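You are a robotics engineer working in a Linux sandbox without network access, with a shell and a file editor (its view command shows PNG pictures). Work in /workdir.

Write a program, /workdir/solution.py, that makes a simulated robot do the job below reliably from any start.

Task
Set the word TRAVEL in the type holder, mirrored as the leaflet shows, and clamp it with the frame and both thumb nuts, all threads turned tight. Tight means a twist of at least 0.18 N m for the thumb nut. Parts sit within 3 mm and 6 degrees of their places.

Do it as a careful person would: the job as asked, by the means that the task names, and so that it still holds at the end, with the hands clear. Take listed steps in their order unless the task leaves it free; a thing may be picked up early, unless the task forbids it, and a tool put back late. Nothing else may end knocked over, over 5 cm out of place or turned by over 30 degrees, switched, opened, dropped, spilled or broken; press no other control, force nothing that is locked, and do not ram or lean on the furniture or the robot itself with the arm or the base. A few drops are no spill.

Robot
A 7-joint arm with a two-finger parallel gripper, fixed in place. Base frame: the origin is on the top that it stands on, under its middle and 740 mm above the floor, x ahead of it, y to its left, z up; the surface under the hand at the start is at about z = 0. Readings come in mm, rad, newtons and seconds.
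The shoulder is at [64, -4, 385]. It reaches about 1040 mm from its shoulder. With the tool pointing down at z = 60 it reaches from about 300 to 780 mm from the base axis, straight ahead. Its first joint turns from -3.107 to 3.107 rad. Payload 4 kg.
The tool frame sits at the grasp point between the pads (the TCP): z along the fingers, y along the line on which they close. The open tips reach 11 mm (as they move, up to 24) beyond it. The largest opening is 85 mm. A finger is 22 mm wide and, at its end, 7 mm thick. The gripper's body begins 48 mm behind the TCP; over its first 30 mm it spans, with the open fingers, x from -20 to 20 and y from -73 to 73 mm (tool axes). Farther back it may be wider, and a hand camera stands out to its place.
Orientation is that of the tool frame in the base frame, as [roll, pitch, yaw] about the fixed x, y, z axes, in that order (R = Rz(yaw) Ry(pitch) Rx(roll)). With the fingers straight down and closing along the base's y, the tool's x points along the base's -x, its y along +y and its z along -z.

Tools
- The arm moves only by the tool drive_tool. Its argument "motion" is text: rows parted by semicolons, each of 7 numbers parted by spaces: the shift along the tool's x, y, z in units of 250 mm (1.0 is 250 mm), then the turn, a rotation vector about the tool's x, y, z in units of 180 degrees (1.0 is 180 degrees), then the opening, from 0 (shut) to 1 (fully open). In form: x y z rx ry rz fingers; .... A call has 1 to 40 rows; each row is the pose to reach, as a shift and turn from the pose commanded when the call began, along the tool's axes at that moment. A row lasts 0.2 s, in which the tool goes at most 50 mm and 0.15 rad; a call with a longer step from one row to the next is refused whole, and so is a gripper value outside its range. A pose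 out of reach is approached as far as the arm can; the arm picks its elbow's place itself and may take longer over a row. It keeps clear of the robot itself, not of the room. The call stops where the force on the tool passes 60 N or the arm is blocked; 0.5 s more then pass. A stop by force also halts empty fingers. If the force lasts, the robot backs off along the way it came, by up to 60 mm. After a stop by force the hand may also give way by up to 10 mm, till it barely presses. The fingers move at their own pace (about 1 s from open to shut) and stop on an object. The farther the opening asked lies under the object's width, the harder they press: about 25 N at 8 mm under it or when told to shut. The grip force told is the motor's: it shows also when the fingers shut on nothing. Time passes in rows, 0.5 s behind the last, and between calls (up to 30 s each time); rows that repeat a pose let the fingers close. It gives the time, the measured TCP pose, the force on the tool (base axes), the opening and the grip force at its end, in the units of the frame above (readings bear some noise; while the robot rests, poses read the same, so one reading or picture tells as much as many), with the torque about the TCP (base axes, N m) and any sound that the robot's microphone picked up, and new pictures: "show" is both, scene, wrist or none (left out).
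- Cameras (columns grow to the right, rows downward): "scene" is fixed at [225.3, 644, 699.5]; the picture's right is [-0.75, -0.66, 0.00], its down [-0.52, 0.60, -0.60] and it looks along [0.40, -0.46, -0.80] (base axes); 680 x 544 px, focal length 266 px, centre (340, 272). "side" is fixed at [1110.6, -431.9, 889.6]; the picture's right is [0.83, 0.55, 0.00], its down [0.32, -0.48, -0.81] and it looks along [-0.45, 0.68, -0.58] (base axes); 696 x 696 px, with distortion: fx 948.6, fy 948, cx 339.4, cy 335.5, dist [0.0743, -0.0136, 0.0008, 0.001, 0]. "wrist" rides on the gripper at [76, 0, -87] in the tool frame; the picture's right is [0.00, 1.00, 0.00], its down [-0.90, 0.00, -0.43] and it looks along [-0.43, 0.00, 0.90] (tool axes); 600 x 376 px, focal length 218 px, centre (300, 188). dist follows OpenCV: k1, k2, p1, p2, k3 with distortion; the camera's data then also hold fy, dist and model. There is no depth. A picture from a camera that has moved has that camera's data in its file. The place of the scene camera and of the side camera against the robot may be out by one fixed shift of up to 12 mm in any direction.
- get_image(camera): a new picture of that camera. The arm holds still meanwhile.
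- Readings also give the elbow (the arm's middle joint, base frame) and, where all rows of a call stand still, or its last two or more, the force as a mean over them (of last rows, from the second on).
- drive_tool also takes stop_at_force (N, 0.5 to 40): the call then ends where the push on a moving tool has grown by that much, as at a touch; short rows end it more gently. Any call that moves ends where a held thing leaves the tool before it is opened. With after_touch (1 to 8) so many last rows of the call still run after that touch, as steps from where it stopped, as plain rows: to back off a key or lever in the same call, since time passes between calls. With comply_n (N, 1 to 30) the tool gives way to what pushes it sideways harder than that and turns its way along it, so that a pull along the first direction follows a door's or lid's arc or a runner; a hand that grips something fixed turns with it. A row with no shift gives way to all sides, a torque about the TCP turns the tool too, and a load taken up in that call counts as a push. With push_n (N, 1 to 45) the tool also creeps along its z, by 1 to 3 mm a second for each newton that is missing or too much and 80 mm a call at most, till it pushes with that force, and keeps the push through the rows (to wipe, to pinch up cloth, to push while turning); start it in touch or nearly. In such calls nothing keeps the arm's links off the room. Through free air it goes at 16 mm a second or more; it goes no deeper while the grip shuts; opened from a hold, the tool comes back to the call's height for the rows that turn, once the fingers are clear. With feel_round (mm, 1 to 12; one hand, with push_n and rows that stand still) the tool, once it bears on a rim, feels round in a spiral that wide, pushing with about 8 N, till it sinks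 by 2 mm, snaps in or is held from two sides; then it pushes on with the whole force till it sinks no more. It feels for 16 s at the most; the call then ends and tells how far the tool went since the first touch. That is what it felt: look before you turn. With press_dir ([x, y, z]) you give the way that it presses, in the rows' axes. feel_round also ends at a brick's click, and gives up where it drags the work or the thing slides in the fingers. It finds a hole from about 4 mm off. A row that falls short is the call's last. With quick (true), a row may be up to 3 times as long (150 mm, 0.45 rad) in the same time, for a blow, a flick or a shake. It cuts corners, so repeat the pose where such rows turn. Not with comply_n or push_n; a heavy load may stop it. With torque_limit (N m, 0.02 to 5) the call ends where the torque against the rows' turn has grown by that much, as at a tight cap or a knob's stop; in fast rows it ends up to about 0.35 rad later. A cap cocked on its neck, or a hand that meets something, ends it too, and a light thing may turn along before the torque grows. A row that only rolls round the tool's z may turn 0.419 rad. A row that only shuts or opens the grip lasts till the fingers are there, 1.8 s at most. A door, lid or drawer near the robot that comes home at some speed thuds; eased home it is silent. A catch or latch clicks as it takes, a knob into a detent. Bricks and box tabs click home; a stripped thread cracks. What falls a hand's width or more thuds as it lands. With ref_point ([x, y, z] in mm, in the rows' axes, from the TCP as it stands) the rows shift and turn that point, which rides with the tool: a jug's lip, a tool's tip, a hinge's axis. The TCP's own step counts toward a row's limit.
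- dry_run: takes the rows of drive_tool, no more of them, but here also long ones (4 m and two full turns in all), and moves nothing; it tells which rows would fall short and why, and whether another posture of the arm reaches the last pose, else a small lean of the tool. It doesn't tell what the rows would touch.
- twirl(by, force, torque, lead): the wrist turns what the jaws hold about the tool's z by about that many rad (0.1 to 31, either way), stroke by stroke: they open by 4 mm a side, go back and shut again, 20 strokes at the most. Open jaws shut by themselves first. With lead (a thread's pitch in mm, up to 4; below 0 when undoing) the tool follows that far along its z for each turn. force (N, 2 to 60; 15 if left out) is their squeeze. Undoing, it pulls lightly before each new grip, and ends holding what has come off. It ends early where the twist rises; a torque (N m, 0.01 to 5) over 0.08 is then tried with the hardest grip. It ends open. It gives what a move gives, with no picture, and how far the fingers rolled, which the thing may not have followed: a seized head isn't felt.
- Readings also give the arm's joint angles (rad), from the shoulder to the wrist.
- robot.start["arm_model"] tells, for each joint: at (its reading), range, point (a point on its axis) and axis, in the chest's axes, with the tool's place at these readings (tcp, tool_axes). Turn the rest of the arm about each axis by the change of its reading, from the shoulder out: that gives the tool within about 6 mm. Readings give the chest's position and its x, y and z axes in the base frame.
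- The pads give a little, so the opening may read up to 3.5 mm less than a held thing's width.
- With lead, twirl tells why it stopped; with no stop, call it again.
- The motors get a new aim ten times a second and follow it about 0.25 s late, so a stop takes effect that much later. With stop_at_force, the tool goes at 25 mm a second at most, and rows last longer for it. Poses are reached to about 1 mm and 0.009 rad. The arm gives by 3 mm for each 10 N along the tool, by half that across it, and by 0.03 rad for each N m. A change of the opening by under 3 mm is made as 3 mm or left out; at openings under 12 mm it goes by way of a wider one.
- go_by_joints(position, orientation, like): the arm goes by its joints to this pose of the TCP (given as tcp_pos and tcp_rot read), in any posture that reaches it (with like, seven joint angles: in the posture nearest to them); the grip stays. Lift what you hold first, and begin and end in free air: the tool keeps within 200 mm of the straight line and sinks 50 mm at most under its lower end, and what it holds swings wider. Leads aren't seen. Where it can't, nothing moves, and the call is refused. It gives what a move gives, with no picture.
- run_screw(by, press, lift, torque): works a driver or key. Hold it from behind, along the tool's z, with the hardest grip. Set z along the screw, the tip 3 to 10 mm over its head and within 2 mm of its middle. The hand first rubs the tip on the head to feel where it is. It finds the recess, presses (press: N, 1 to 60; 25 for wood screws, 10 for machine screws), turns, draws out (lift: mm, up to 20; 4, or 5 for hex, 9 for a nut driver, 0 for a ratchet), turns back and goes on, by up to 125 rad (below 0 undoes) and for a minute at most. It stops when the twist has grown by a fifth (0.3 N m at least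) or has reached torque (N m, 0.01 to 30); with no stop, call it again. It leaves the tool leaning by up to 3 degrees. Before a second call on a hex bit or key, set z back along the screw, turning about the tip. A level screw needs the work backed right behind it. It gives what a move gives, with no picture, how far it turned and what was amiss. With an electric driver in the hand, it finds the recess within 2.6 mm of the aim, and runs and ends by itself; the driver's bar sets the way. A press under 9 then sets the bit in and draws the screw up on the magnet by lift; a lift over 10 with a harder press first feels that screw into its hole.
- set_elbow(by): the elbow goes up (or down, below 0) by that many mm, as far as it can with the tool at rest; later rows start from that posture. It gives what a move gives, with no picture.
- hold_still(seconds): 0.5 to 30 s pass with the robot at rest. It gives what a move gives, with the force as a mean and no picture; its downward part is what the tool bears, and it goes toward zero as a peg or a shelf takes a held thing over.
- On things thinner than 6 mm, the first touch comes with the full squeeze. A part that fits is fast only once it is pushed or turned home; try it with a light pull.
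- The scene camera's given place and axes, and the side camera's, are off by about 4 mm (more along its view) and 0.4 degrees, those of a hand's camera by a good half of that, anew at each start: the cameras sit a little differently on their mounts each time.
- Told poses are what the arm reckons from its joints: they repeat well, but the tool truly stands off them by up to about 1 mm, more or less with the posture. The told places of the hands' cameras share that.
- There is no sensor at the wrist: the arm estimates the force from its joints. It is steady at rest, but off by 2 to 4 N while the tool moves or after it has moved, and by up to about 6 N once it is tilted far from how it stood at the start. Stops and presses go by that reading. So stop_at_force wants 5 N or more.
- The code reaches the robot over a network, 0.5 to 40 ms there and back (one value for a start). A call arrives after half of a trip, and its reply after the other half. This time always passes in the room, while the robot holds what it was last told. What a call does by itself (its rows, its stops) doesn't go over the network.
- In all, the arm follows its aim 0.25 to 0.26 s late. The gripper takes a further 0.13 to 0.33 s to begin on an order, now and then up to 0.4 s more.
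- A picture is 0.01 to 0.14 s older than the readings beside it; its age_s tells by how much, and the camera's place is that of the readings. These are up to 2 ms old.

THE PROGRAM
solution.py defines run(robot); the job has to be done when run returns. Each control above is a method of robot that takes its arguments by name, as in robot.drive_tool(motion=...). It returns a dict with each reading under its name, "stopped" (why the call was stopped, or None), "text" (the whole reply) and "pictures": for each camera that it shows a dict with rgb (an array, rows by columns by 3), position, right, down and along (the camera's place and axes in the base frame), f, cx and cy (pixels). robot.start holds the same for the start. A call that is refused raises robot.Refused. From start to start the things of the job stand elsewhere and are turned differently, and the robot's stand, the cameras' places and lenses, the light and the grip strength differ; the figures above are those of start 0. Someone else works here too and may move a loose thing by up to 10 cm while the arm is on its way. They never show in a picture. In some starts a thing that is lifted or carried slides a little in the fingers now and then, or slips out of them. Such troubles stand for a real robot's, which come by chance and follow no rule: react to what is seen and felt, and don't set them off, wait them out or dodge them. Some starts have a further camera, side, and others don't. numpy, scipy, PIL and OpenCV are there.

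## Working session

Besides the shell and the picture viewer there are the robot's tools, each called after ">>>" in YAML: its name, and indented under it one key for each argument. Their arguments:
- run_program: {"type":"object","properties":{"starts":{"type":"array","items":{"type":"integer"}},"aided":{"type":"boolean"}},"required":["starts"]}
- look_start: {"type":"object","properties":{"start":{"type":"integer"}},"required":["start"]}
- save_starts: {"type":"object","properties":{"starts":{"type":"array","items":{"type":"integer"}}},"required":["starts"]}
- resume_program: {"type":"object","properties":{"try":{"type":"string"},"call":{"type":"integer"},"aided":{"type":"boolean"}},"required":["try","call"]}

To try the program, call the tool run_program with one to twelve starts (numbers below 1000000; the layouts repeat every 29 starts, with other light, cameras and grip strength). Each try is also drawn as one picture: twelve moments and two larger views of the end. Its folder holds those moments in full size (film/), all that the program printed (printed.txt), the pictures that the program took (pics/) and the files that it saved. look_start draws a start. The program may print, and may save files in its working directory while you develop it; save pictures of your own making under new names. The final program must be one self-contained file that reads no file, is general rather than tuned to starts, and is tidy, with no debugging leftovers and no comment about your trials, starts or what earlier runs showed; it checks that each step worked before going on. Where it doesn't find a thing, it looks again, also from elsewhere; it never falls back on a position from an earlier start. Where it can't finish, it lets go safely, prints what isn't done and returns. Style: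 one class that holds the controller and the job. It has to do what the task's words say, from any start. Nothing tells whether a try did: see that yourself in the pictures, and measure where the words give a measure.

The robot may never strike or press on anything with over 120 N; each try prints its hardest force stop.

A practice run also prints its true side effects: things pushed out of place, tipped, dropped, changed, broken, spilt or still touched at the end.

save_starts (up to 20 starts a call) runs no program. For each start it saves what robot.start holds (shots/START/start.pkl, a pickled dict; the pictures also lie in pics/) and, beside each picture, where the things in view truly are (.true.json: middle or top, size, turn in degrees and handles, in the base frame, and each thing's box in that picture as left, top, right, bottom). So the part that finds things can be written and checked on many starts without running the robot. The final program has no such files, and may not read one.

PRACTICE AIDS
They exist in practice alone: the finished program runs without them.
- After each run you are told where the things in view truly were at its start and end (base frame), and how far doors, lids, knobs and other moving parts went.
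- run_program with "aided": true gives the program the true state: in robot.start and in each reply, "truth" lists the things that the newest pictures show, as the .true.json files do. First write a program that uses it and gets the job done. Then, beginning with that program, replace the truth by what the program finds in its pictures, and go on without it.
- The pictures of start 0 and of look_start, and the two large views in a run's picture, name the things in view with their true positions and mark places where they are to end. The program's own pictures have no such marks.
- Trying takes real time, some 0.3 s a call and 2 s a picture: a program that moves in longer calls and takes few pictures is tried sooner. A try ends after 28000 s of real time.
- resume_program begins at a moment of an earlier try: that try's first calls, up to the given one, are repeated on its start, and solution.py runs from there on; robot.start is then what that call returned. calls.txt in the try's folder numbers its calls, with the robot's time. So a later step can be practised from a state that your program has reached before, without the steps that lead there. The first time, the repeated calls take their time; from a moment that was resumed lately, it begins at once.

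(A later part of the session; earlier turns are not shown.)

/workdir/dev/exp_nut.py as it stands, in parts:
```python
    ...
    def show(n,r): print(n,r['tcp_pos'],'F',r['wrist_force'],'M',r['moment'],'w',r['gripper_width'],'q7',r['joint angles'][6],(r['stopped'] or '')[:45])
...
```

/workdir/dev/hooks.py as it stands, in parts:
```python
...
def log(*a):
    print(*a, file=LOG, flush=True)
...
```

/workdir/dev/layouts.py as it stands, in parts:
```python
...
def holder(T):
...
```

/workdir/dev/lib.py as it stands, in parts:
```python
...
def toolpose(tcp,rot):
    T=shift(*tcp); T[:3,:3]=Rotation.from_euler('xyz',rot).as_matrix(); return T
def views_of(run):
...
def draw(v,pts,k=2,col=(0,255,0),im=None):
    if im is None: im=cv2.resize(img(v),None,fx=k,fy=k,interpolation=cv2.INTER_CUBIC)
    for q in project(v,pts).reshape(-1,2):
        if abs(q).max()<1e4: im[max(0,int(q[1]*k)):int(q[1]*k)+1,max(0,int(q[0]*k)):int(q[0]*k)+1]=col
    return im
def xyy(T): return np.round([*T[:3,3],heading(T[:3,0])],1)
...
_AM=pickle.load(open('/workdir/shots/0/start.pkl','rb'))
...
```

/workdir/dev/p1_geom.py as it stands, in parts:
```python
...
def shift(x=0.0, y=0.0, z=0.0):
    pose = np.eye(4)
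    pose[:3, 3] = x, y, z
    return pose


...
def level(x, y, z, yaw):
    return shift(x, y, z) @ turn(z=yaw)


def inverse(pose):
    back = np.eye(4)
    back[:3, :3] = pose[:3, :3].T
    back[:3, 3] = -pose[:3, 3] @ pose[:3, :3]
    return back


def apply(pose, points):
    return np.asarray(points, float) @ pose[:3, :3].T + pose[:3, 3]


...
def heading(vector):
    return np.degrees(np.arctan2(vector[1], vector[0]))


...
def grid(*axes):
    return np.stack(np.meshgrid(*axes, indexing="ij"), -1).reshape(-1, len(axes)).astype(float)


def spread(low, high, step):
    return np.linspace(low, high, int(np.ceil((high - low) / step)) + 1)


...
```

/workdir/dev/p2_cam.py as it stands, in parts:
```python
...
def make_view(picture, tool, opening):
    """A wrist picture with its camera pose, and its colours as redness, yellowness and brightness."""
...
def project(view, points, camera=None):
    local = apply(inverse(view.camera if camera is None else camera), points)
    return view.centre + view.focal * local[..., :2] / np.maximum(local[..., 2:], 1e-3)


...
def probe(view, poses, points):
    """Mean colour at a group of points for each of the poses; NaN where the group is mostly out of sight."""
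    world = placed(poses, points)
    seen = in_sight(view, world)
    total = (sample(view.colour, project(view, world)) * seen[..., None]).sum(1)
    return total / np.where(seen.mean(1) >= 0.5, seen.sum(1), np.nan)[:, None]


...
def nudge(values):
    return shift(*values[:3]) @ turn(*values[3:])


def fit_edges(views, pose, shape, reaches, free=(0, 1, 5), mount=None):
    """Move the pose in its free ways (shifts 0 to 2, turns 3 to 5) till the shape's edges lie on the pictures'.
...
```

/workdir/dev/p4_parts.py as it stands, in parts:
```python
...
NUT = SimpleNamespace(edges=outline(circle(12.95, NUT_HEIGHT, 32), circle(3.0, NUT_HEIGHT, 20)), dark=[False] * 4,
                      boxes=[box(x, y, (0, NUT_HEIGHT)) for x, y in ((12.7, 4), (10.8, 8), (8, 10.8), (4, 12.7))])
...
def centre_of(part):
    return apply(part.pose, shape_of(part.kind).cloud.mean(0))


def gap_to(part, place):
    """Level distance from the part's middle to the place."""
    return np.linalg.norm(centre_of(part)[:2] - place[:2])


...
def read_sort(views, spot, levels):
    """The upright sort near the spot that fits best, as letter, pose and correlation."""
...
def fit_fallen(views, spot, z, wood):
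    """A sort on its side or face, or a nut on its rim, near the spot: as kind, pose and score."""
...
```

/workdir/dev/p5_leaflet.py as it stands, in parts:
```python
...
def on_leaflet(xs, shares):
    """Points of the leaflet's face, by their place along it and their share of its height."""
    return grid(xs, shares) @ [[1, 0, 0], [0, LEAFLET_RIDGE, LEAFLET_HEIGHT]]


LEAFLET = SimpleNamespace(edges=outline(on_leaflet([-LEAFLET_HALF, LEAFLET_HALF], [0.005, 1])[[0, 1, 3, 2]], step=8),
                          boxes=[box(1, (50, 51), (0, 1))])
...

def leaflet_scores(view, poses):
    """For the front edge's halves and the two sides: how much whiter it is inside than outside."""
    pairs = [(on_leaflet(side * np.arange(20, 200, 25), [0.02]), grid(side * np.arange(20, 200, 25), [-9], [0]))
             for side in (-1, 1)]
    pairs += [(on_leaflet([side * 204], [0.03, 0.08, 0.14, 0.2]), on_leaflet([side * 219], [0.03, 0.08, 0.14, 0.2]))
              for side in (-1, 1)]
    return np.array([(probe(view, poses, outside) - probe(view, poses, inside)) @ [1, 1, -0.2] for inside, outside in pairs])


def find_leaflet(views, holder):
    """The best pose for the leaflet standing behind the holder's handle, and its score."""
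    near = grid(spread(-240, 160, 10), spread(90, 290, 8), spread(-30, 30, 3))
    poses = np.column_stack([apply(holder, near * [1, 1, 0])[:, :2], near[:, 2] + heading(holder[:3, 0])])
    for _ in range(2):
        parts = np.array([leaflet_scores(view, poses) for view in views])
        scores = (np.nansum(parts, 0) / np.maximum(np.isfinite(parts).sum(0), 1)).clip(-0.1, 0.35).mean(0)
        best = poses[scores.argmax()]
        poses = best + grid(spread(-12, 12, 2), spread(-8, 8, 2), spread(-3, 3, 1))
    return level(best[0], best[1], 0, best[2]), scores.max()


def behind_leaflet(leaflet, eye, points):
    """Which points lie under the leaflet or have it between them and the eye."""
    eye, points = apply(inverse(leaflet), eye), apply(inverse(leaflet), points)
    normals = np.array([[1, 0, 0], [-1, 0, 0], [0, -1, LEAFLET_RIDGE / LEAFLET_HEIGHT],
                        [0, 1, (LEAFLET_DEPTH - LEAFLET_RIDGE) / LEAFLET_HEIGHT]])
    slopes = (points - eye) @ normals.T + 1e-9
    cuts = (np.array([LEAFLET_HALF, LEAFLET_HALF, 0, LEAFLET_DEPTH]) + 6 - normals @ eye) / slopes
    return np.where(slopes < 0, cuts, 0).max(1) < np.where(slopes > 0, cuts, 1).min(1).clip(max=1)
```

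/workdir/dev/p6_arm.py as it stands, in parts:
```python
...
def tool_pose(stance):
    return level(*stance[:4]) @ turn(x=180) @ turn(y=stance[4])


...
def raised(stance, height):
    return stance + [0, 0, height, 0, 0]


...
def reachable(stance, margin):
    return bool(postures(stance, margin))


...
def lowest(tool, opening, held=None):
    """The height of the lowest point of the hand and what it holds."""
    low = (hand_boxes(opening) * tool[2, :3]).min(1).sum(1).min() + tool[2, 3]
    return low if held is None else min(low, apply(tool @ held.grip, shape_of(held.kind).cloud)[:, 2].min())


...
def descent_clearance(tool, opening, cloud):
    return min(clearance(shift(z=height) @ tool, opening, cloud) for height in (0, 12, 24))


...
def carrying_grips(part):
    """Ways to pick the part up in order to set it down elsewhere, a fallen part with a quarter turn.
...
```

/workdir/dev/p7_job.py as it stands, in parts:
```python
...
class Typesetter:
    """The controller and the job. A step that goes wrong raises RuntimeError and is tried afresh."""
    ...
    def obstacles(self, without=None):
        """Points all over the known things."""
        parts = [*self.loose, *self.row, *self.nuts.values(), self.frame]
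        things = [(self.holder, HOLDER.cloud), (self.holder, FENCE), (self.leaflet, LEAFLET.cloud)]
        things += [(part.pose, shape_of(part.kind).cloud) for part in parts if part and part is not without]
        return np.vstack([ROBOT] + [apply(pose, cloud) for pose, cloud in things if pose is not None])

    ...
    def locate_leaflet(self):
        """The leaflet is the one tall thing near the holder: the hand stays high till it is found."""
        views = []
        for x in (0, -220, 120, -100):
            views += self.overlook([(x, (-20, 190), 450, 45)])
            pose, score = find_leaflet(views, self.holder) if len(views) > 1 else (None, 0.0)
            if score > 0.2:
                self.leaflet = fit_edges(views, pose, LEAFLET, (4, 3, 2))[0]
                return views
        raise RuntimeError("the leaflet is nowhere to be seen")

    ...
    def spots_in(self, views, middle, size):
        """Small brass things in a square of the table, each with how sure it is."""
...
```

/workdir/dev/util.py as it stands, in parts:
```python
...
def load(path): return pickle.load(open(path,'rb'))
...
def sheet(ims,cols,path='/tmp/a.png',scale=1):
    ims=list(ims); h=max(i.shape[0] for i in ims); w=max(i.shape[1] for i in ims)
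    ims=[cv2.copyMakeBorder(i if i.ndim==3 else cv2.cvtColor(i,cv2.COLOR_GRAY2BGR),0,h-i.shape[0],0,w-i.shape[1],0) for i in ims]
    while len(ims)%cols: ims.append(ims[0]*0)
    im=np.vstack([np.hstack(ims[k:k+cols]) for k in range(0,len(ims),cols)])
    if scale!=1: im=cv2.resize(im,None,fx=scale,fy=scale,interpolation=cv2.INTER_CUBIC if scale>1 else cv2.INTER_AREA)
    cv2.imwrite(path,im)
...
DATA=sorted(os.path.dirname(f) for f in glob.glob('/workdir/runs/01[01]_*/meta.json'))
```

View /tmp/a.png

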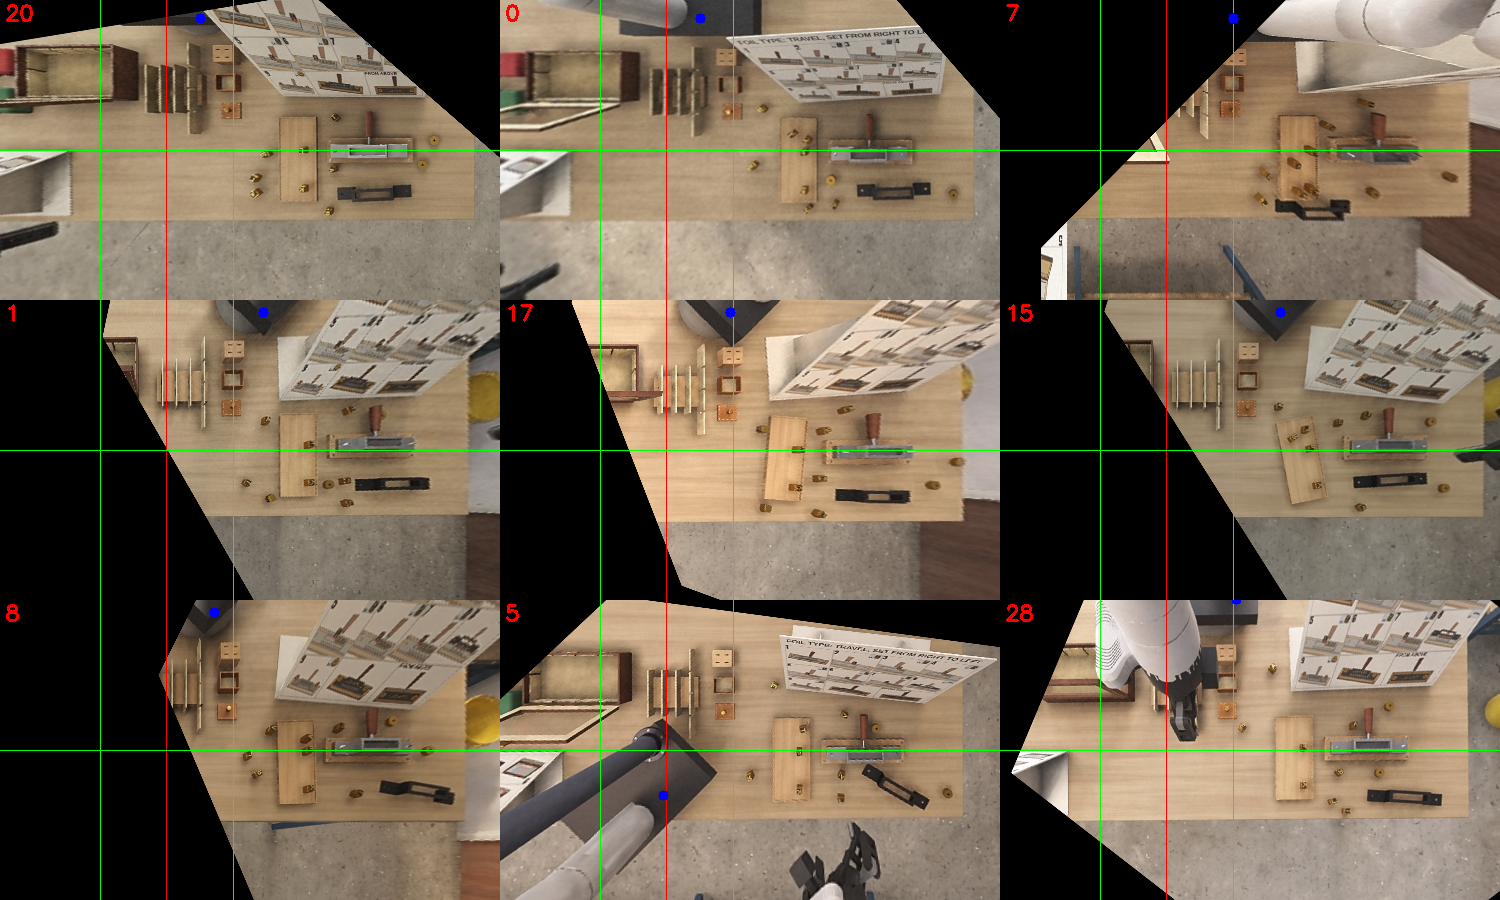

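```bash
cd /workdir && cat >> dev/lib.py <<'E'
class Views:
    """lazy views of a run's wrist pictures (index = pic counter); .job() gives a saved state"""
    def __init__(s,run):
        s.run='/workdir/runs/'+run; s.files=sorted(glob.glob(s.run+'/pics/*wrist.png'),key=lambda f:int(os.path.basename(f).split('_')[0]))
        s.states=sorted(int(f.split('_')[-1][:-4]) for f in glob.glob(s.run+'/state_*.pkl'))
        s.st=s.job(); p=_AM['pictures']['wrist']; t0=shift(*p['position']); t0[:3,:3]=np.stack([p[n] for n in ('right','down','along')],1)
        s.seat=inverse(toolpose(_AM['tcp_pos'],_AM['tcp_rot']))@t0
    def job(s,call=None):
        J=Typesetter.__new__(Typesetter); J.__dict__.update(pickle.load(open(f"{s.run}/state_{s.states[-1] if call is None else call}.pkl",'rb'))); return J
    def __getitem__(s,i):
        f=s.files[i]; j=json.load(open(f[:-3]+'json')); j['rgb']=cv2.imread(f)[:,:,::-1]
        told=shift(*j['position']); told[:3,:3]=np.stack([j[n] for n in ('right','down','along')],1)
        v=make_view(j,told@inverse(s.seat),85); v.camera=v.told@nudge(s.st.mount); return v
E
cat > /tmp/t.py <<'E'
exec(open('/workdir/dev/lib.py').read())
ims=[]
for run,idx in (('021_start5',(78,79)),('021_start28',(20,21))):
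    V=Views(run)
    for i in idx: ims.append(draw(V[i],apply(V.st.leaflet,LEAFLET.edges[:,:3]),1,(0,0,255)))
V=Views('021_start6'); 
import re
t=open('runs/021_start6/log.txt').read(); k=t.index("!! shift_part"); print(t[k-400:k+60])
p=int(re.findall(r'pic=(\d+)',t[:k])[-1]); ims+=[draw(V[i],apply(V.st.leaflet,LEAFLET.edges[:,:3]),1,(0,0,255)) for i in (p-1,p)]
sheet(ims,2)
E
python /tmp/t.py
```

```text
 [-23.3, -0.6, 30.0] -0.2>] frame None nuts [] tight set()
set_sort [] t=312 call=173 pic=52
  fetch [L, <(4, 4)>] t=312 call=173 pic=52
    find [L] t=312 call=173 pic=52
      examine [[317.5, -46.4, 13.6]] t=312 call=173 pic=52
      -> [<L [-257.7, 197.3, 0.0] -105.8>] 
    -> <L [-257.7, 197.3, 0.0] -105.8> 
    shift_part [<L [-257.7, 197.3, 0.0] -105.8>, <(4, 4)>] t=319 call=178 pic=54
    !! shift_part: the hand can't get at the L
  !! fetch: the h
```

View /tmp/a.png

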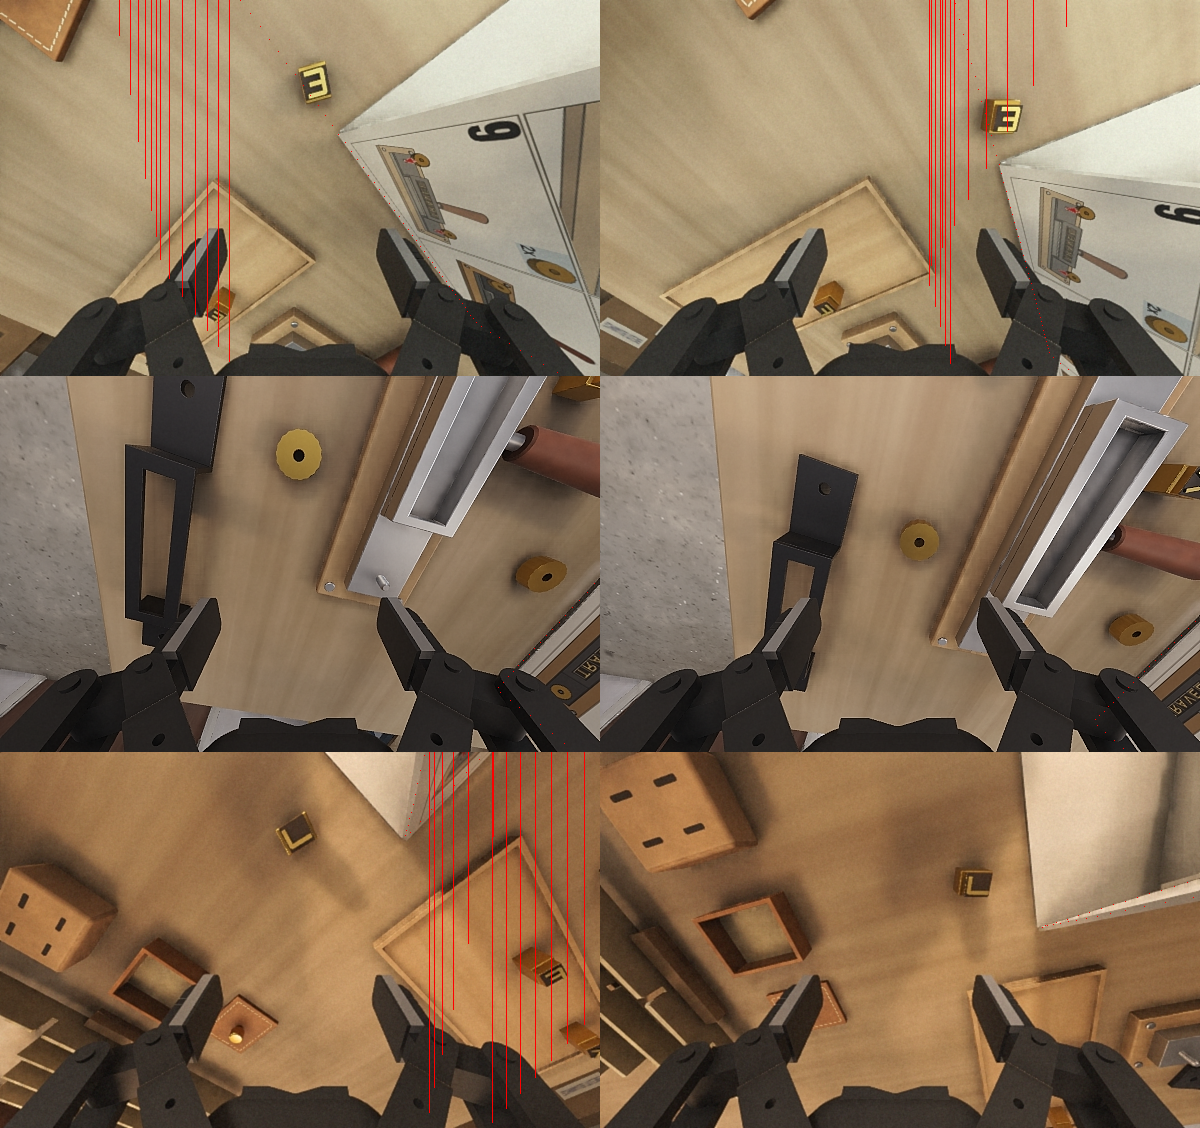

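```bash
cd /workdir && sed -i 's/if abs(q).max()<1e4: im/if abs(q).max()<1e4 and q.min()>0: im/' dev/lib.py && cat > /tmp/t.py <<'E'
exec(open('/workdir/dev/lib.py').read())
TR={1:(354,53,47),5:(200,703,39),17:(394,128,49),46:(394,128,49),43:(408,156,38),19:(386,74,44),23:(383,90,54),28:(436,-178,2),6:(450,174,50)}
ims=[]
for run in sorted(glob.glob('runs/019*')+glob.glob('runs/021*')):
    s=int(run.split('start')[1]); V=Views(run[5:]); L=level(*TR[s][:2],0,TR[s][2])
    print(run,xyy(inverse(L)@V.st.leaflet), 'in H',xyy(inverse(V.st.holder)@V.st.leaflet))
V=Views('021_start5')
for i in (1,2,3,4): ims.append(draw(V[i],apply(V.st.leaflet,LEAFLET.edges[:,:3]),1,(0,0,255)))
sheet(ims,2)
E
python /tmp/t.py; head -5 runs/021_start5/log.txt
```

```text
runs/019_start1 [  0.3 -96.4   0.   -0.5] in H [-58.9 145.3   0.    1.6]
runs/019_start17 [  0.4 -97.2   0.   -0.1] in H [-73.6 170.    0.    4. ]
runs/019_start43 [  0.7 -96.5   0.    0.1] in H [-12.6 181.7   0.   -7. ]
runs/019_start5 [-141.8  -96.7    0.    -0.3] in H [-163.1  179.6    0.    -6.3]
runs/021_start19 [ -0.  -96.7   0.    0.5] in H [-75.6 137.2   0.   -0.7]
runs/021_start23 [  0.6 -96.2   0.    0.2] in H [  0.1 152.5   0.    9. ]
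runs/021_start28 [ -1.6 -96.3   0.   -0.6] in H [-10.9 180.1   0.    1.5]
runs/021_start46 [ -0.7 -97.1   0.    0.1] in H [-73.5 170.1   0.    4. ]
runs/021_start5 [-147.5  -95.7    0.    -0.4] in H [-168.6  181.1    0.    -6.3]
runs/021_start6 [  0.  -96.8   0.   -0.2] in H [  0.  163.5   0.    4.8]
locate_holder [] t=0 call=0 pic=0
locate_leaflet [] t=8 call=3 pic=1
-> [<view>, <view>] 
calibrate [[<view>, <view>]] t=14 call=7 pic=3
-> None [392.9 526.7   0. ] 44.94 mount [-0.28 -3.37 -1.15  0.12 -0.37  0.13] wood [0.13 0.27 4.97]
```

View /tmp/a.png

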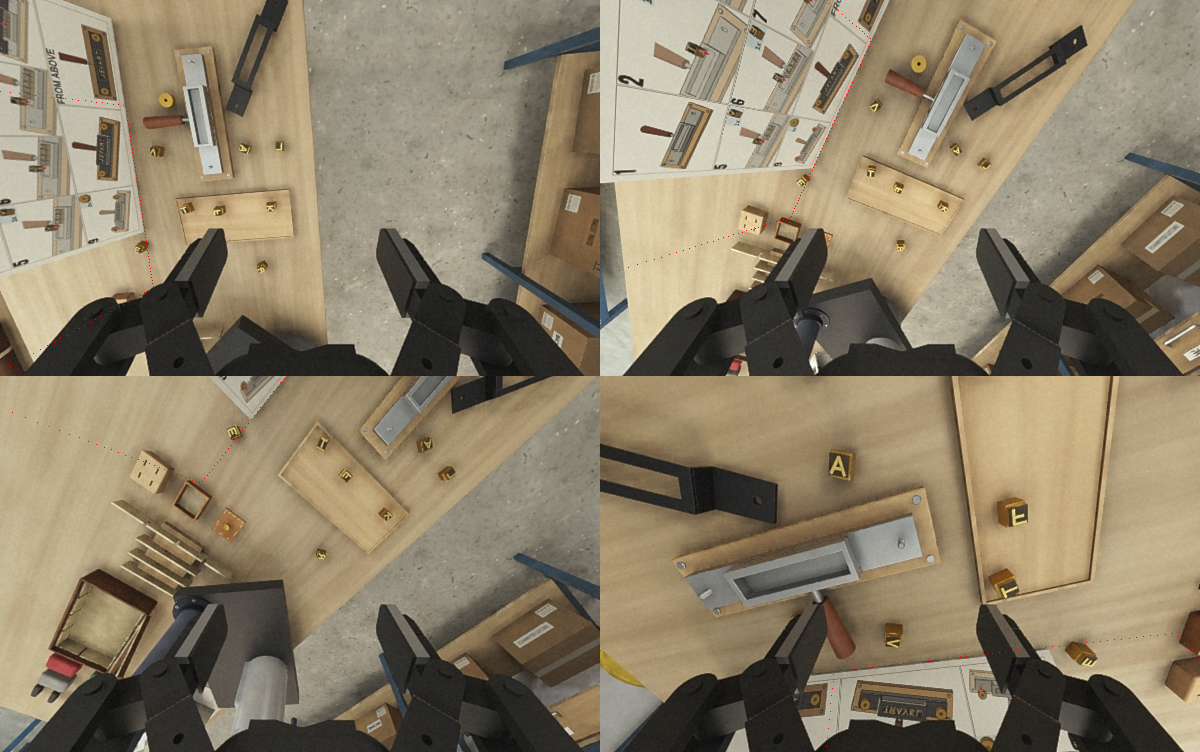

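```bash
cd /workdir && python - <<'E'
p=open('dev/p5_leaflet.py').read()
a=p.index('def leaflet_scores'); b=p.index('def behind_leaflet')
p=p[:a]+'''def leaflet_scores(view, poses):
    """How much whiter it is inside the leaflet than outside: at its two corners, its sides and along its front."""
    low, along = [0.03, 0.08, 0.14, 0.2], np.arange(0, 81, 20)
    pairs = [(on_leaflet(side * (190 - along), [0.02]), on_leaflet(side * (222 + along / 2), [0.02])) for side in (-1, 1)]
    pairs += [(on_leaflet([side * 204], low), on_leaflet([side * 219], low)) for side in (-1, 1)]
    pairs += [(on_leaflet(x + along, [0.02]), grid(x + along, [-9], [0])) for x in (-190, -90, 10, 110)]
    return np.array([(probe(view, poses, outside) - probe(view, poses, inside)) @ [1, 1, -0.2] for inside, outside in pairs])


def find_leaflet(views, holder):
    """The best pose for the leaflet standing behind the holder's handle, and its score. A corner has to show."""
    near = grid(spread(-240, 160, 10), spread(90, 290, 5), spread(-24, 24, 2))
    poses = np.column_stack([apply(holder, near * [1, 1, 0])[:, :2], near[:, 2] + heading(holder[:3, 0])])
    for _ in range(2):
        parts = np.array([leaflet_scores(view, poses) for view in views])
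        seen = np.isfinite(parts).any(0)
        parts = np.where(seen, np.nansum(parts, 0) / np.maximum(np.isfinite(parts).sum(0), 1), np.inf).clip(max=0.35)
        scores = (parts.min(0) + (parts * seen).mean(0)) / 2 * (seen[:2] & seen[2:4]).any(0) * (seen[4:].sum(0) > 2)
        best = poses[scores.argmax()]
        poses = best + grid(spread(-12, 12, 2), spread(-8, 8, 2), spread(-3, 3, 1))
    return level(best[0], best[1], 0, best[2]), scores.max()


'''+p[b:]
open('dev/p5_leaflet.py','w').write(p)
E
cat > /tmp/t.py <<'E'
exec(open('/workdir/dev/lib.py').read())
TR={1:(354,53,47),5:(200,703,39),17:(394,128,49),46:(394,128,49),43:(408,156,38),19:(386,74,44),23:(383,90,54),28:(436,-178,2),6:(450,174,50)}
for run in sorted(glob.glob('runs/019*')+glob.glob('runs/021*')):
    s=int(run.split('start')[1]); V=Views(run[5:]); L=level(*TR[s][:2],0,TR[s][2])@shift(y=-96.5)
    import re; t=open(run+'/log.txt').read(); p=int(re.search(r'calibrate .* pic=(\d+)',t)[1]); views=[V[p-1],V[p]]
    for v in views: v.camera=v.told
    for vs in (views,views[:1],views[1:]):
        t=time.time(); P,sc=find_leaflet(vs,V.st.holder@level(3,-3,0,1)); print(run[5:] if len(vs)==2 else '',xyy(inverse(L)@P)[[0,1,3]],round(sc,2),end=' | ')
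    print(round(time.time()-t,1))
for run in DATA:
    m,V=views_of(run); lf=[x for x in m['things'] if x['name']=='leaflet']
    if not lf: continue
    L=level(*lf[0]['centre'][:2],0,lf[0]['yaw'])@shift(y=-96.5); vs=[v for v in V if v.tag=='leaflet'][:2]
    P,sc=find_leaflet(vs,m['holder']); print(run[-12:],len(vs),xyy(inverse(L)@P)[[0,1,3]],round(sc,2))
E
python /tmp/t.py
```

```text
019_start1 [-0.3  0.8 -1. ] 0.25 |  [ 1.  -0.7 -0. ] 0.25 |  [ 2.5  0.7 -1. ] 0.27 | 0.6
019_start17 [-0.5 -2.9 -0. ] 0.25 |  [-3.2 -3.3 -0. ] 0.25 |  [ 2.5 -1.5 -0. ] 0.26 | 0.5
019_start43 [-2.6 -0.4 -0.9] 0.31 |  [-2.6 -0.4 -0.9] 0.3 |  [ 3.   0.3 -0.9] 0.31 | 0.6
019_start5 [-3.2 -3.9 -0.1] 0.23 |  [-7.8 -1.7 -1.1] 0.24 |  [-183.8    1.4   -6.1] 0.07 | 0.5
021_start19 [0.2 1.8 0.1] 0.27 |  [-1.2  3.2  0.1] 0.27 |  [1.7 2.  0.1] 0.27 | 0.6
021_start23 [1.2 2.5 0.2] 0.25 |  [-0.2  3.5  0.2] 0.24 |  [4.  2.1 0.2] 0.27 | 0.6
021_start28 [-2.8  3.9 -1.1] 0.24 |  [-4.8  4.  -1.1] 0.24 |  [ 3.2  3.7 -1.1] 0.25 | 0.6
021_start46 [-5.7  1.6 -0.9] 0.28 |  [-8.5  1.8 -0.9] 0.28 |  [-2.9  1.4  0.1] 0.27 | 0.5
021_start5 [-3.4 -2.6 -0.1] 0.24 |  [-6.2 -2.9 -1.1] 0.24 |  [-146.6  -55.2   10.9] 0.05 | 0.5
021_start6 [-5.3  3.7 -1. ] 0.25 |  [-5.3  3.7 -1. ] 0.25 |  [-4.   2.2 -2. ] 0.22 | 0.6
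s/010_start0 2 [2.4 5.8 0.1] 0.26
/010_start17 2 [ 0.5  2.9 -0.1] 0.25
/010_start28 2 [-4.8  6.9 -2. ] 0.24
/011_start11 2 [ 3.3  2.8 -0.1] 0.29
s/011_start2 2 [0.3 1.8 0.1] 0.27
/011_start21 2 [2.6 7.  0.1] 0.29
/011_start23 2 [ 4.4  2.1 -0. ] 0.27
s/011_start4 2 [0.6 3.3 0. ] 0.28
/011_start43 2 [ 3.   3.6 -1. ] 0.29
s/011_start5 2 [0.  1.3 0. ] 0.29
s/011_start7 2 [ 0.6  5.  -0.9] 0.25
s/011_start8 2 [ 0.2  2.2 -0.1] 0.27
```

```bash
cd /workdir && sed -i 's/            if score > 0.2:\n                self.leaflet/XX/' dev/p7_job.py && python - <<'E'
j=open('/workdir/dev/p7_job.py').read()
j=j.replace("if score > 0.2:\n                self.leaflet","if score > 0.15:\n                self.leaflet")
open('/workdir/dev/p7_job.py','w').write(j)
E
cat > /tmp/t.py <<'E'
exec(open('/workdir/dev/lib.py').read())
V=Views('021_start28'); J=V.job(); views=[V[20],V[21]]; J.row=[];J.nuts={};J.frame=None
place=np.array([485.3,-528.2,14.5])
spots=[s for s in J.spots_in(views,place,90) if gap_to(s,place)<48]; print([(centre_of(s),s.sure) for s in spots])
c=centre_of(spots[0]); print(read_sort(views,c,[0,6])[::2])
ims=[]
for z in (0,6):
    for reaches in ((10,6,3,2,2),(6,4,3,2,2)):
        p,_,sh=fit_edges(views,shift(*c[:2],z),NUT,reaches,(0,1,2)); print(z,reaches,p[:3,3],sh)
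        if z==0 and reaches[0]==10:
            for v in views:
                q=project(v,c).astype(int); ims.append(draw(v,apply(p,NUT.edges[:,:3]),5)[5*q[1]-200:5*q[1]+200,5*q[0]-200:5*q[0]+200])
sheet(ims,2)
print(fit_fallen(views,c[:2],2,J.wood)[::2])
V=Views('021_start6'); J=V.job(); J.held=None
part=[p for p in J.loose if p.kind=='L'][0]; cloud=J.obstacles(part); C=Counter()
print(xyy(inverse(J.leaflet)@part.pose))
for cost,st,w,a in carrying_grips(part):
    t=tool_pose(st); ok=(reachable(st,2),reachable(raised(st,45),2),lowest(t,w+10)>.5)
    print(st[3:].round(),ok,round(descent_clearance(t,w+6,cloud),1),end=' | ') if st[4]%15==0 else 0
E
python /tmp/t.py
```

```text
[(array([ 485.3, -528.2,   14.5]), np.float64(0.5128918530375376))]
('L', np.float64(0.4098896028290462))
0 (10, 6, 3, 2, 2) [ 485.28 -528.03   -1.56] 0.6542056074766355
0 (6, 4, 3, 2, 2) [ 485.28 -528.03   -1.56] 0.6542056074766355
6 (10, 6, 3, 2, 2) [ 485.28 -528.03   -1.56] 0.6542056074766355
6 (6, 4, 3, 2, 2) [ 485.28 -528.03   -1.56] 0.6542056074766355
('sort', np.float64(0.7178703238153181))
[-254.    55.4    0.  -110.6]
[-61.   0.] (True, True, np.True_) -20.8 | [119.   0.] (True, True, np.True_) -24.1 | [-151.    0.] (True, True, np.True_) -13.6 | [29.  0.] (True, True, np.True_) -13.6 | [-61.  15.] (False, False, np.True_) -35.9 | [119. -15.] (False, False, np.True_) -35.9 | [-61. -15.] (True, True, np.True_) -10.8 | [119.  15.] (False, False, np.True_) -10.8 | [-151.   15.] (False, False, np.True_) -25.9 | [ 29. -15.] (True, True, np.True_) -25.9 | [-151.  -15.] (False, False, np.True_) 0.1 | [29. 15.] (False, False, np.True_) -1.9 | [-61.  30.] (False, False, np.True_) -49.1 | [119. -30.] (False, False, np.True_) -49.1 | [-61. -30.] (True, True, np.True_) -2.7 | [119.  30.] (False, False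, np.True_) -2.7 | [-151.   30.] (False, False, np.True_) -26.9 | [ 29. -30.] (True, True, np.True_) -26.9 | [-151.  -30.] (False, False, np.True_) 12.4 | [29. 30.] (False, False, np.True_) 7.2 | [-61.  45.] (True, False, np.True_) -39.1 | [119. -45.] (True, False, np.True_) -39.1 | [-61. -45.] (True, True, np.True_) -0.1 | [119.  45.] (False, False, np.True_) -0.1 | [-151.  -45.] (False, False, np.True_) -7.2 | [29. 45.] (False, False, np.True_) 19.1 | [-151.   45.] (False, False, np.True_) -26.9 | [ 29. -45.] (True, True, np.True_) -26.9 | [-151.   15.] (False, False, np.True_) -25.7 | [29. 15.] (False, False, np.True_) 1.0 | [-151.   30.] (False, False, np.True_) -23.5 | [29. 30.] (False, False, np.True_) 8.8 | [-61.  15.] (False, False, np.True_) -39.3 | [119.  15.] (False, True, np.True_) -5.5 | [-61.   0.] (True, True, np.True_) -21.6 | [119.   0.] (True, True, np.True_) -24.1 | [-151.    0.] (True, True, np.True_) -18.2 | [29.  0.] (True, True, np.True_) -7.6 | [-61.  30.] (False, False, np.True_) -44.8 | [119.  30.] (False, False, np.True_) 1.6 | [119. -45.] (False, False, np.True_) -39.9 | [-61. -45.] (True, True, np.True_) 0.9 | [ 29. -45.] (True, True, np.True_) -24.9 | [-151.  -45.] (False, False, np.True_) -11.8 | 
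```

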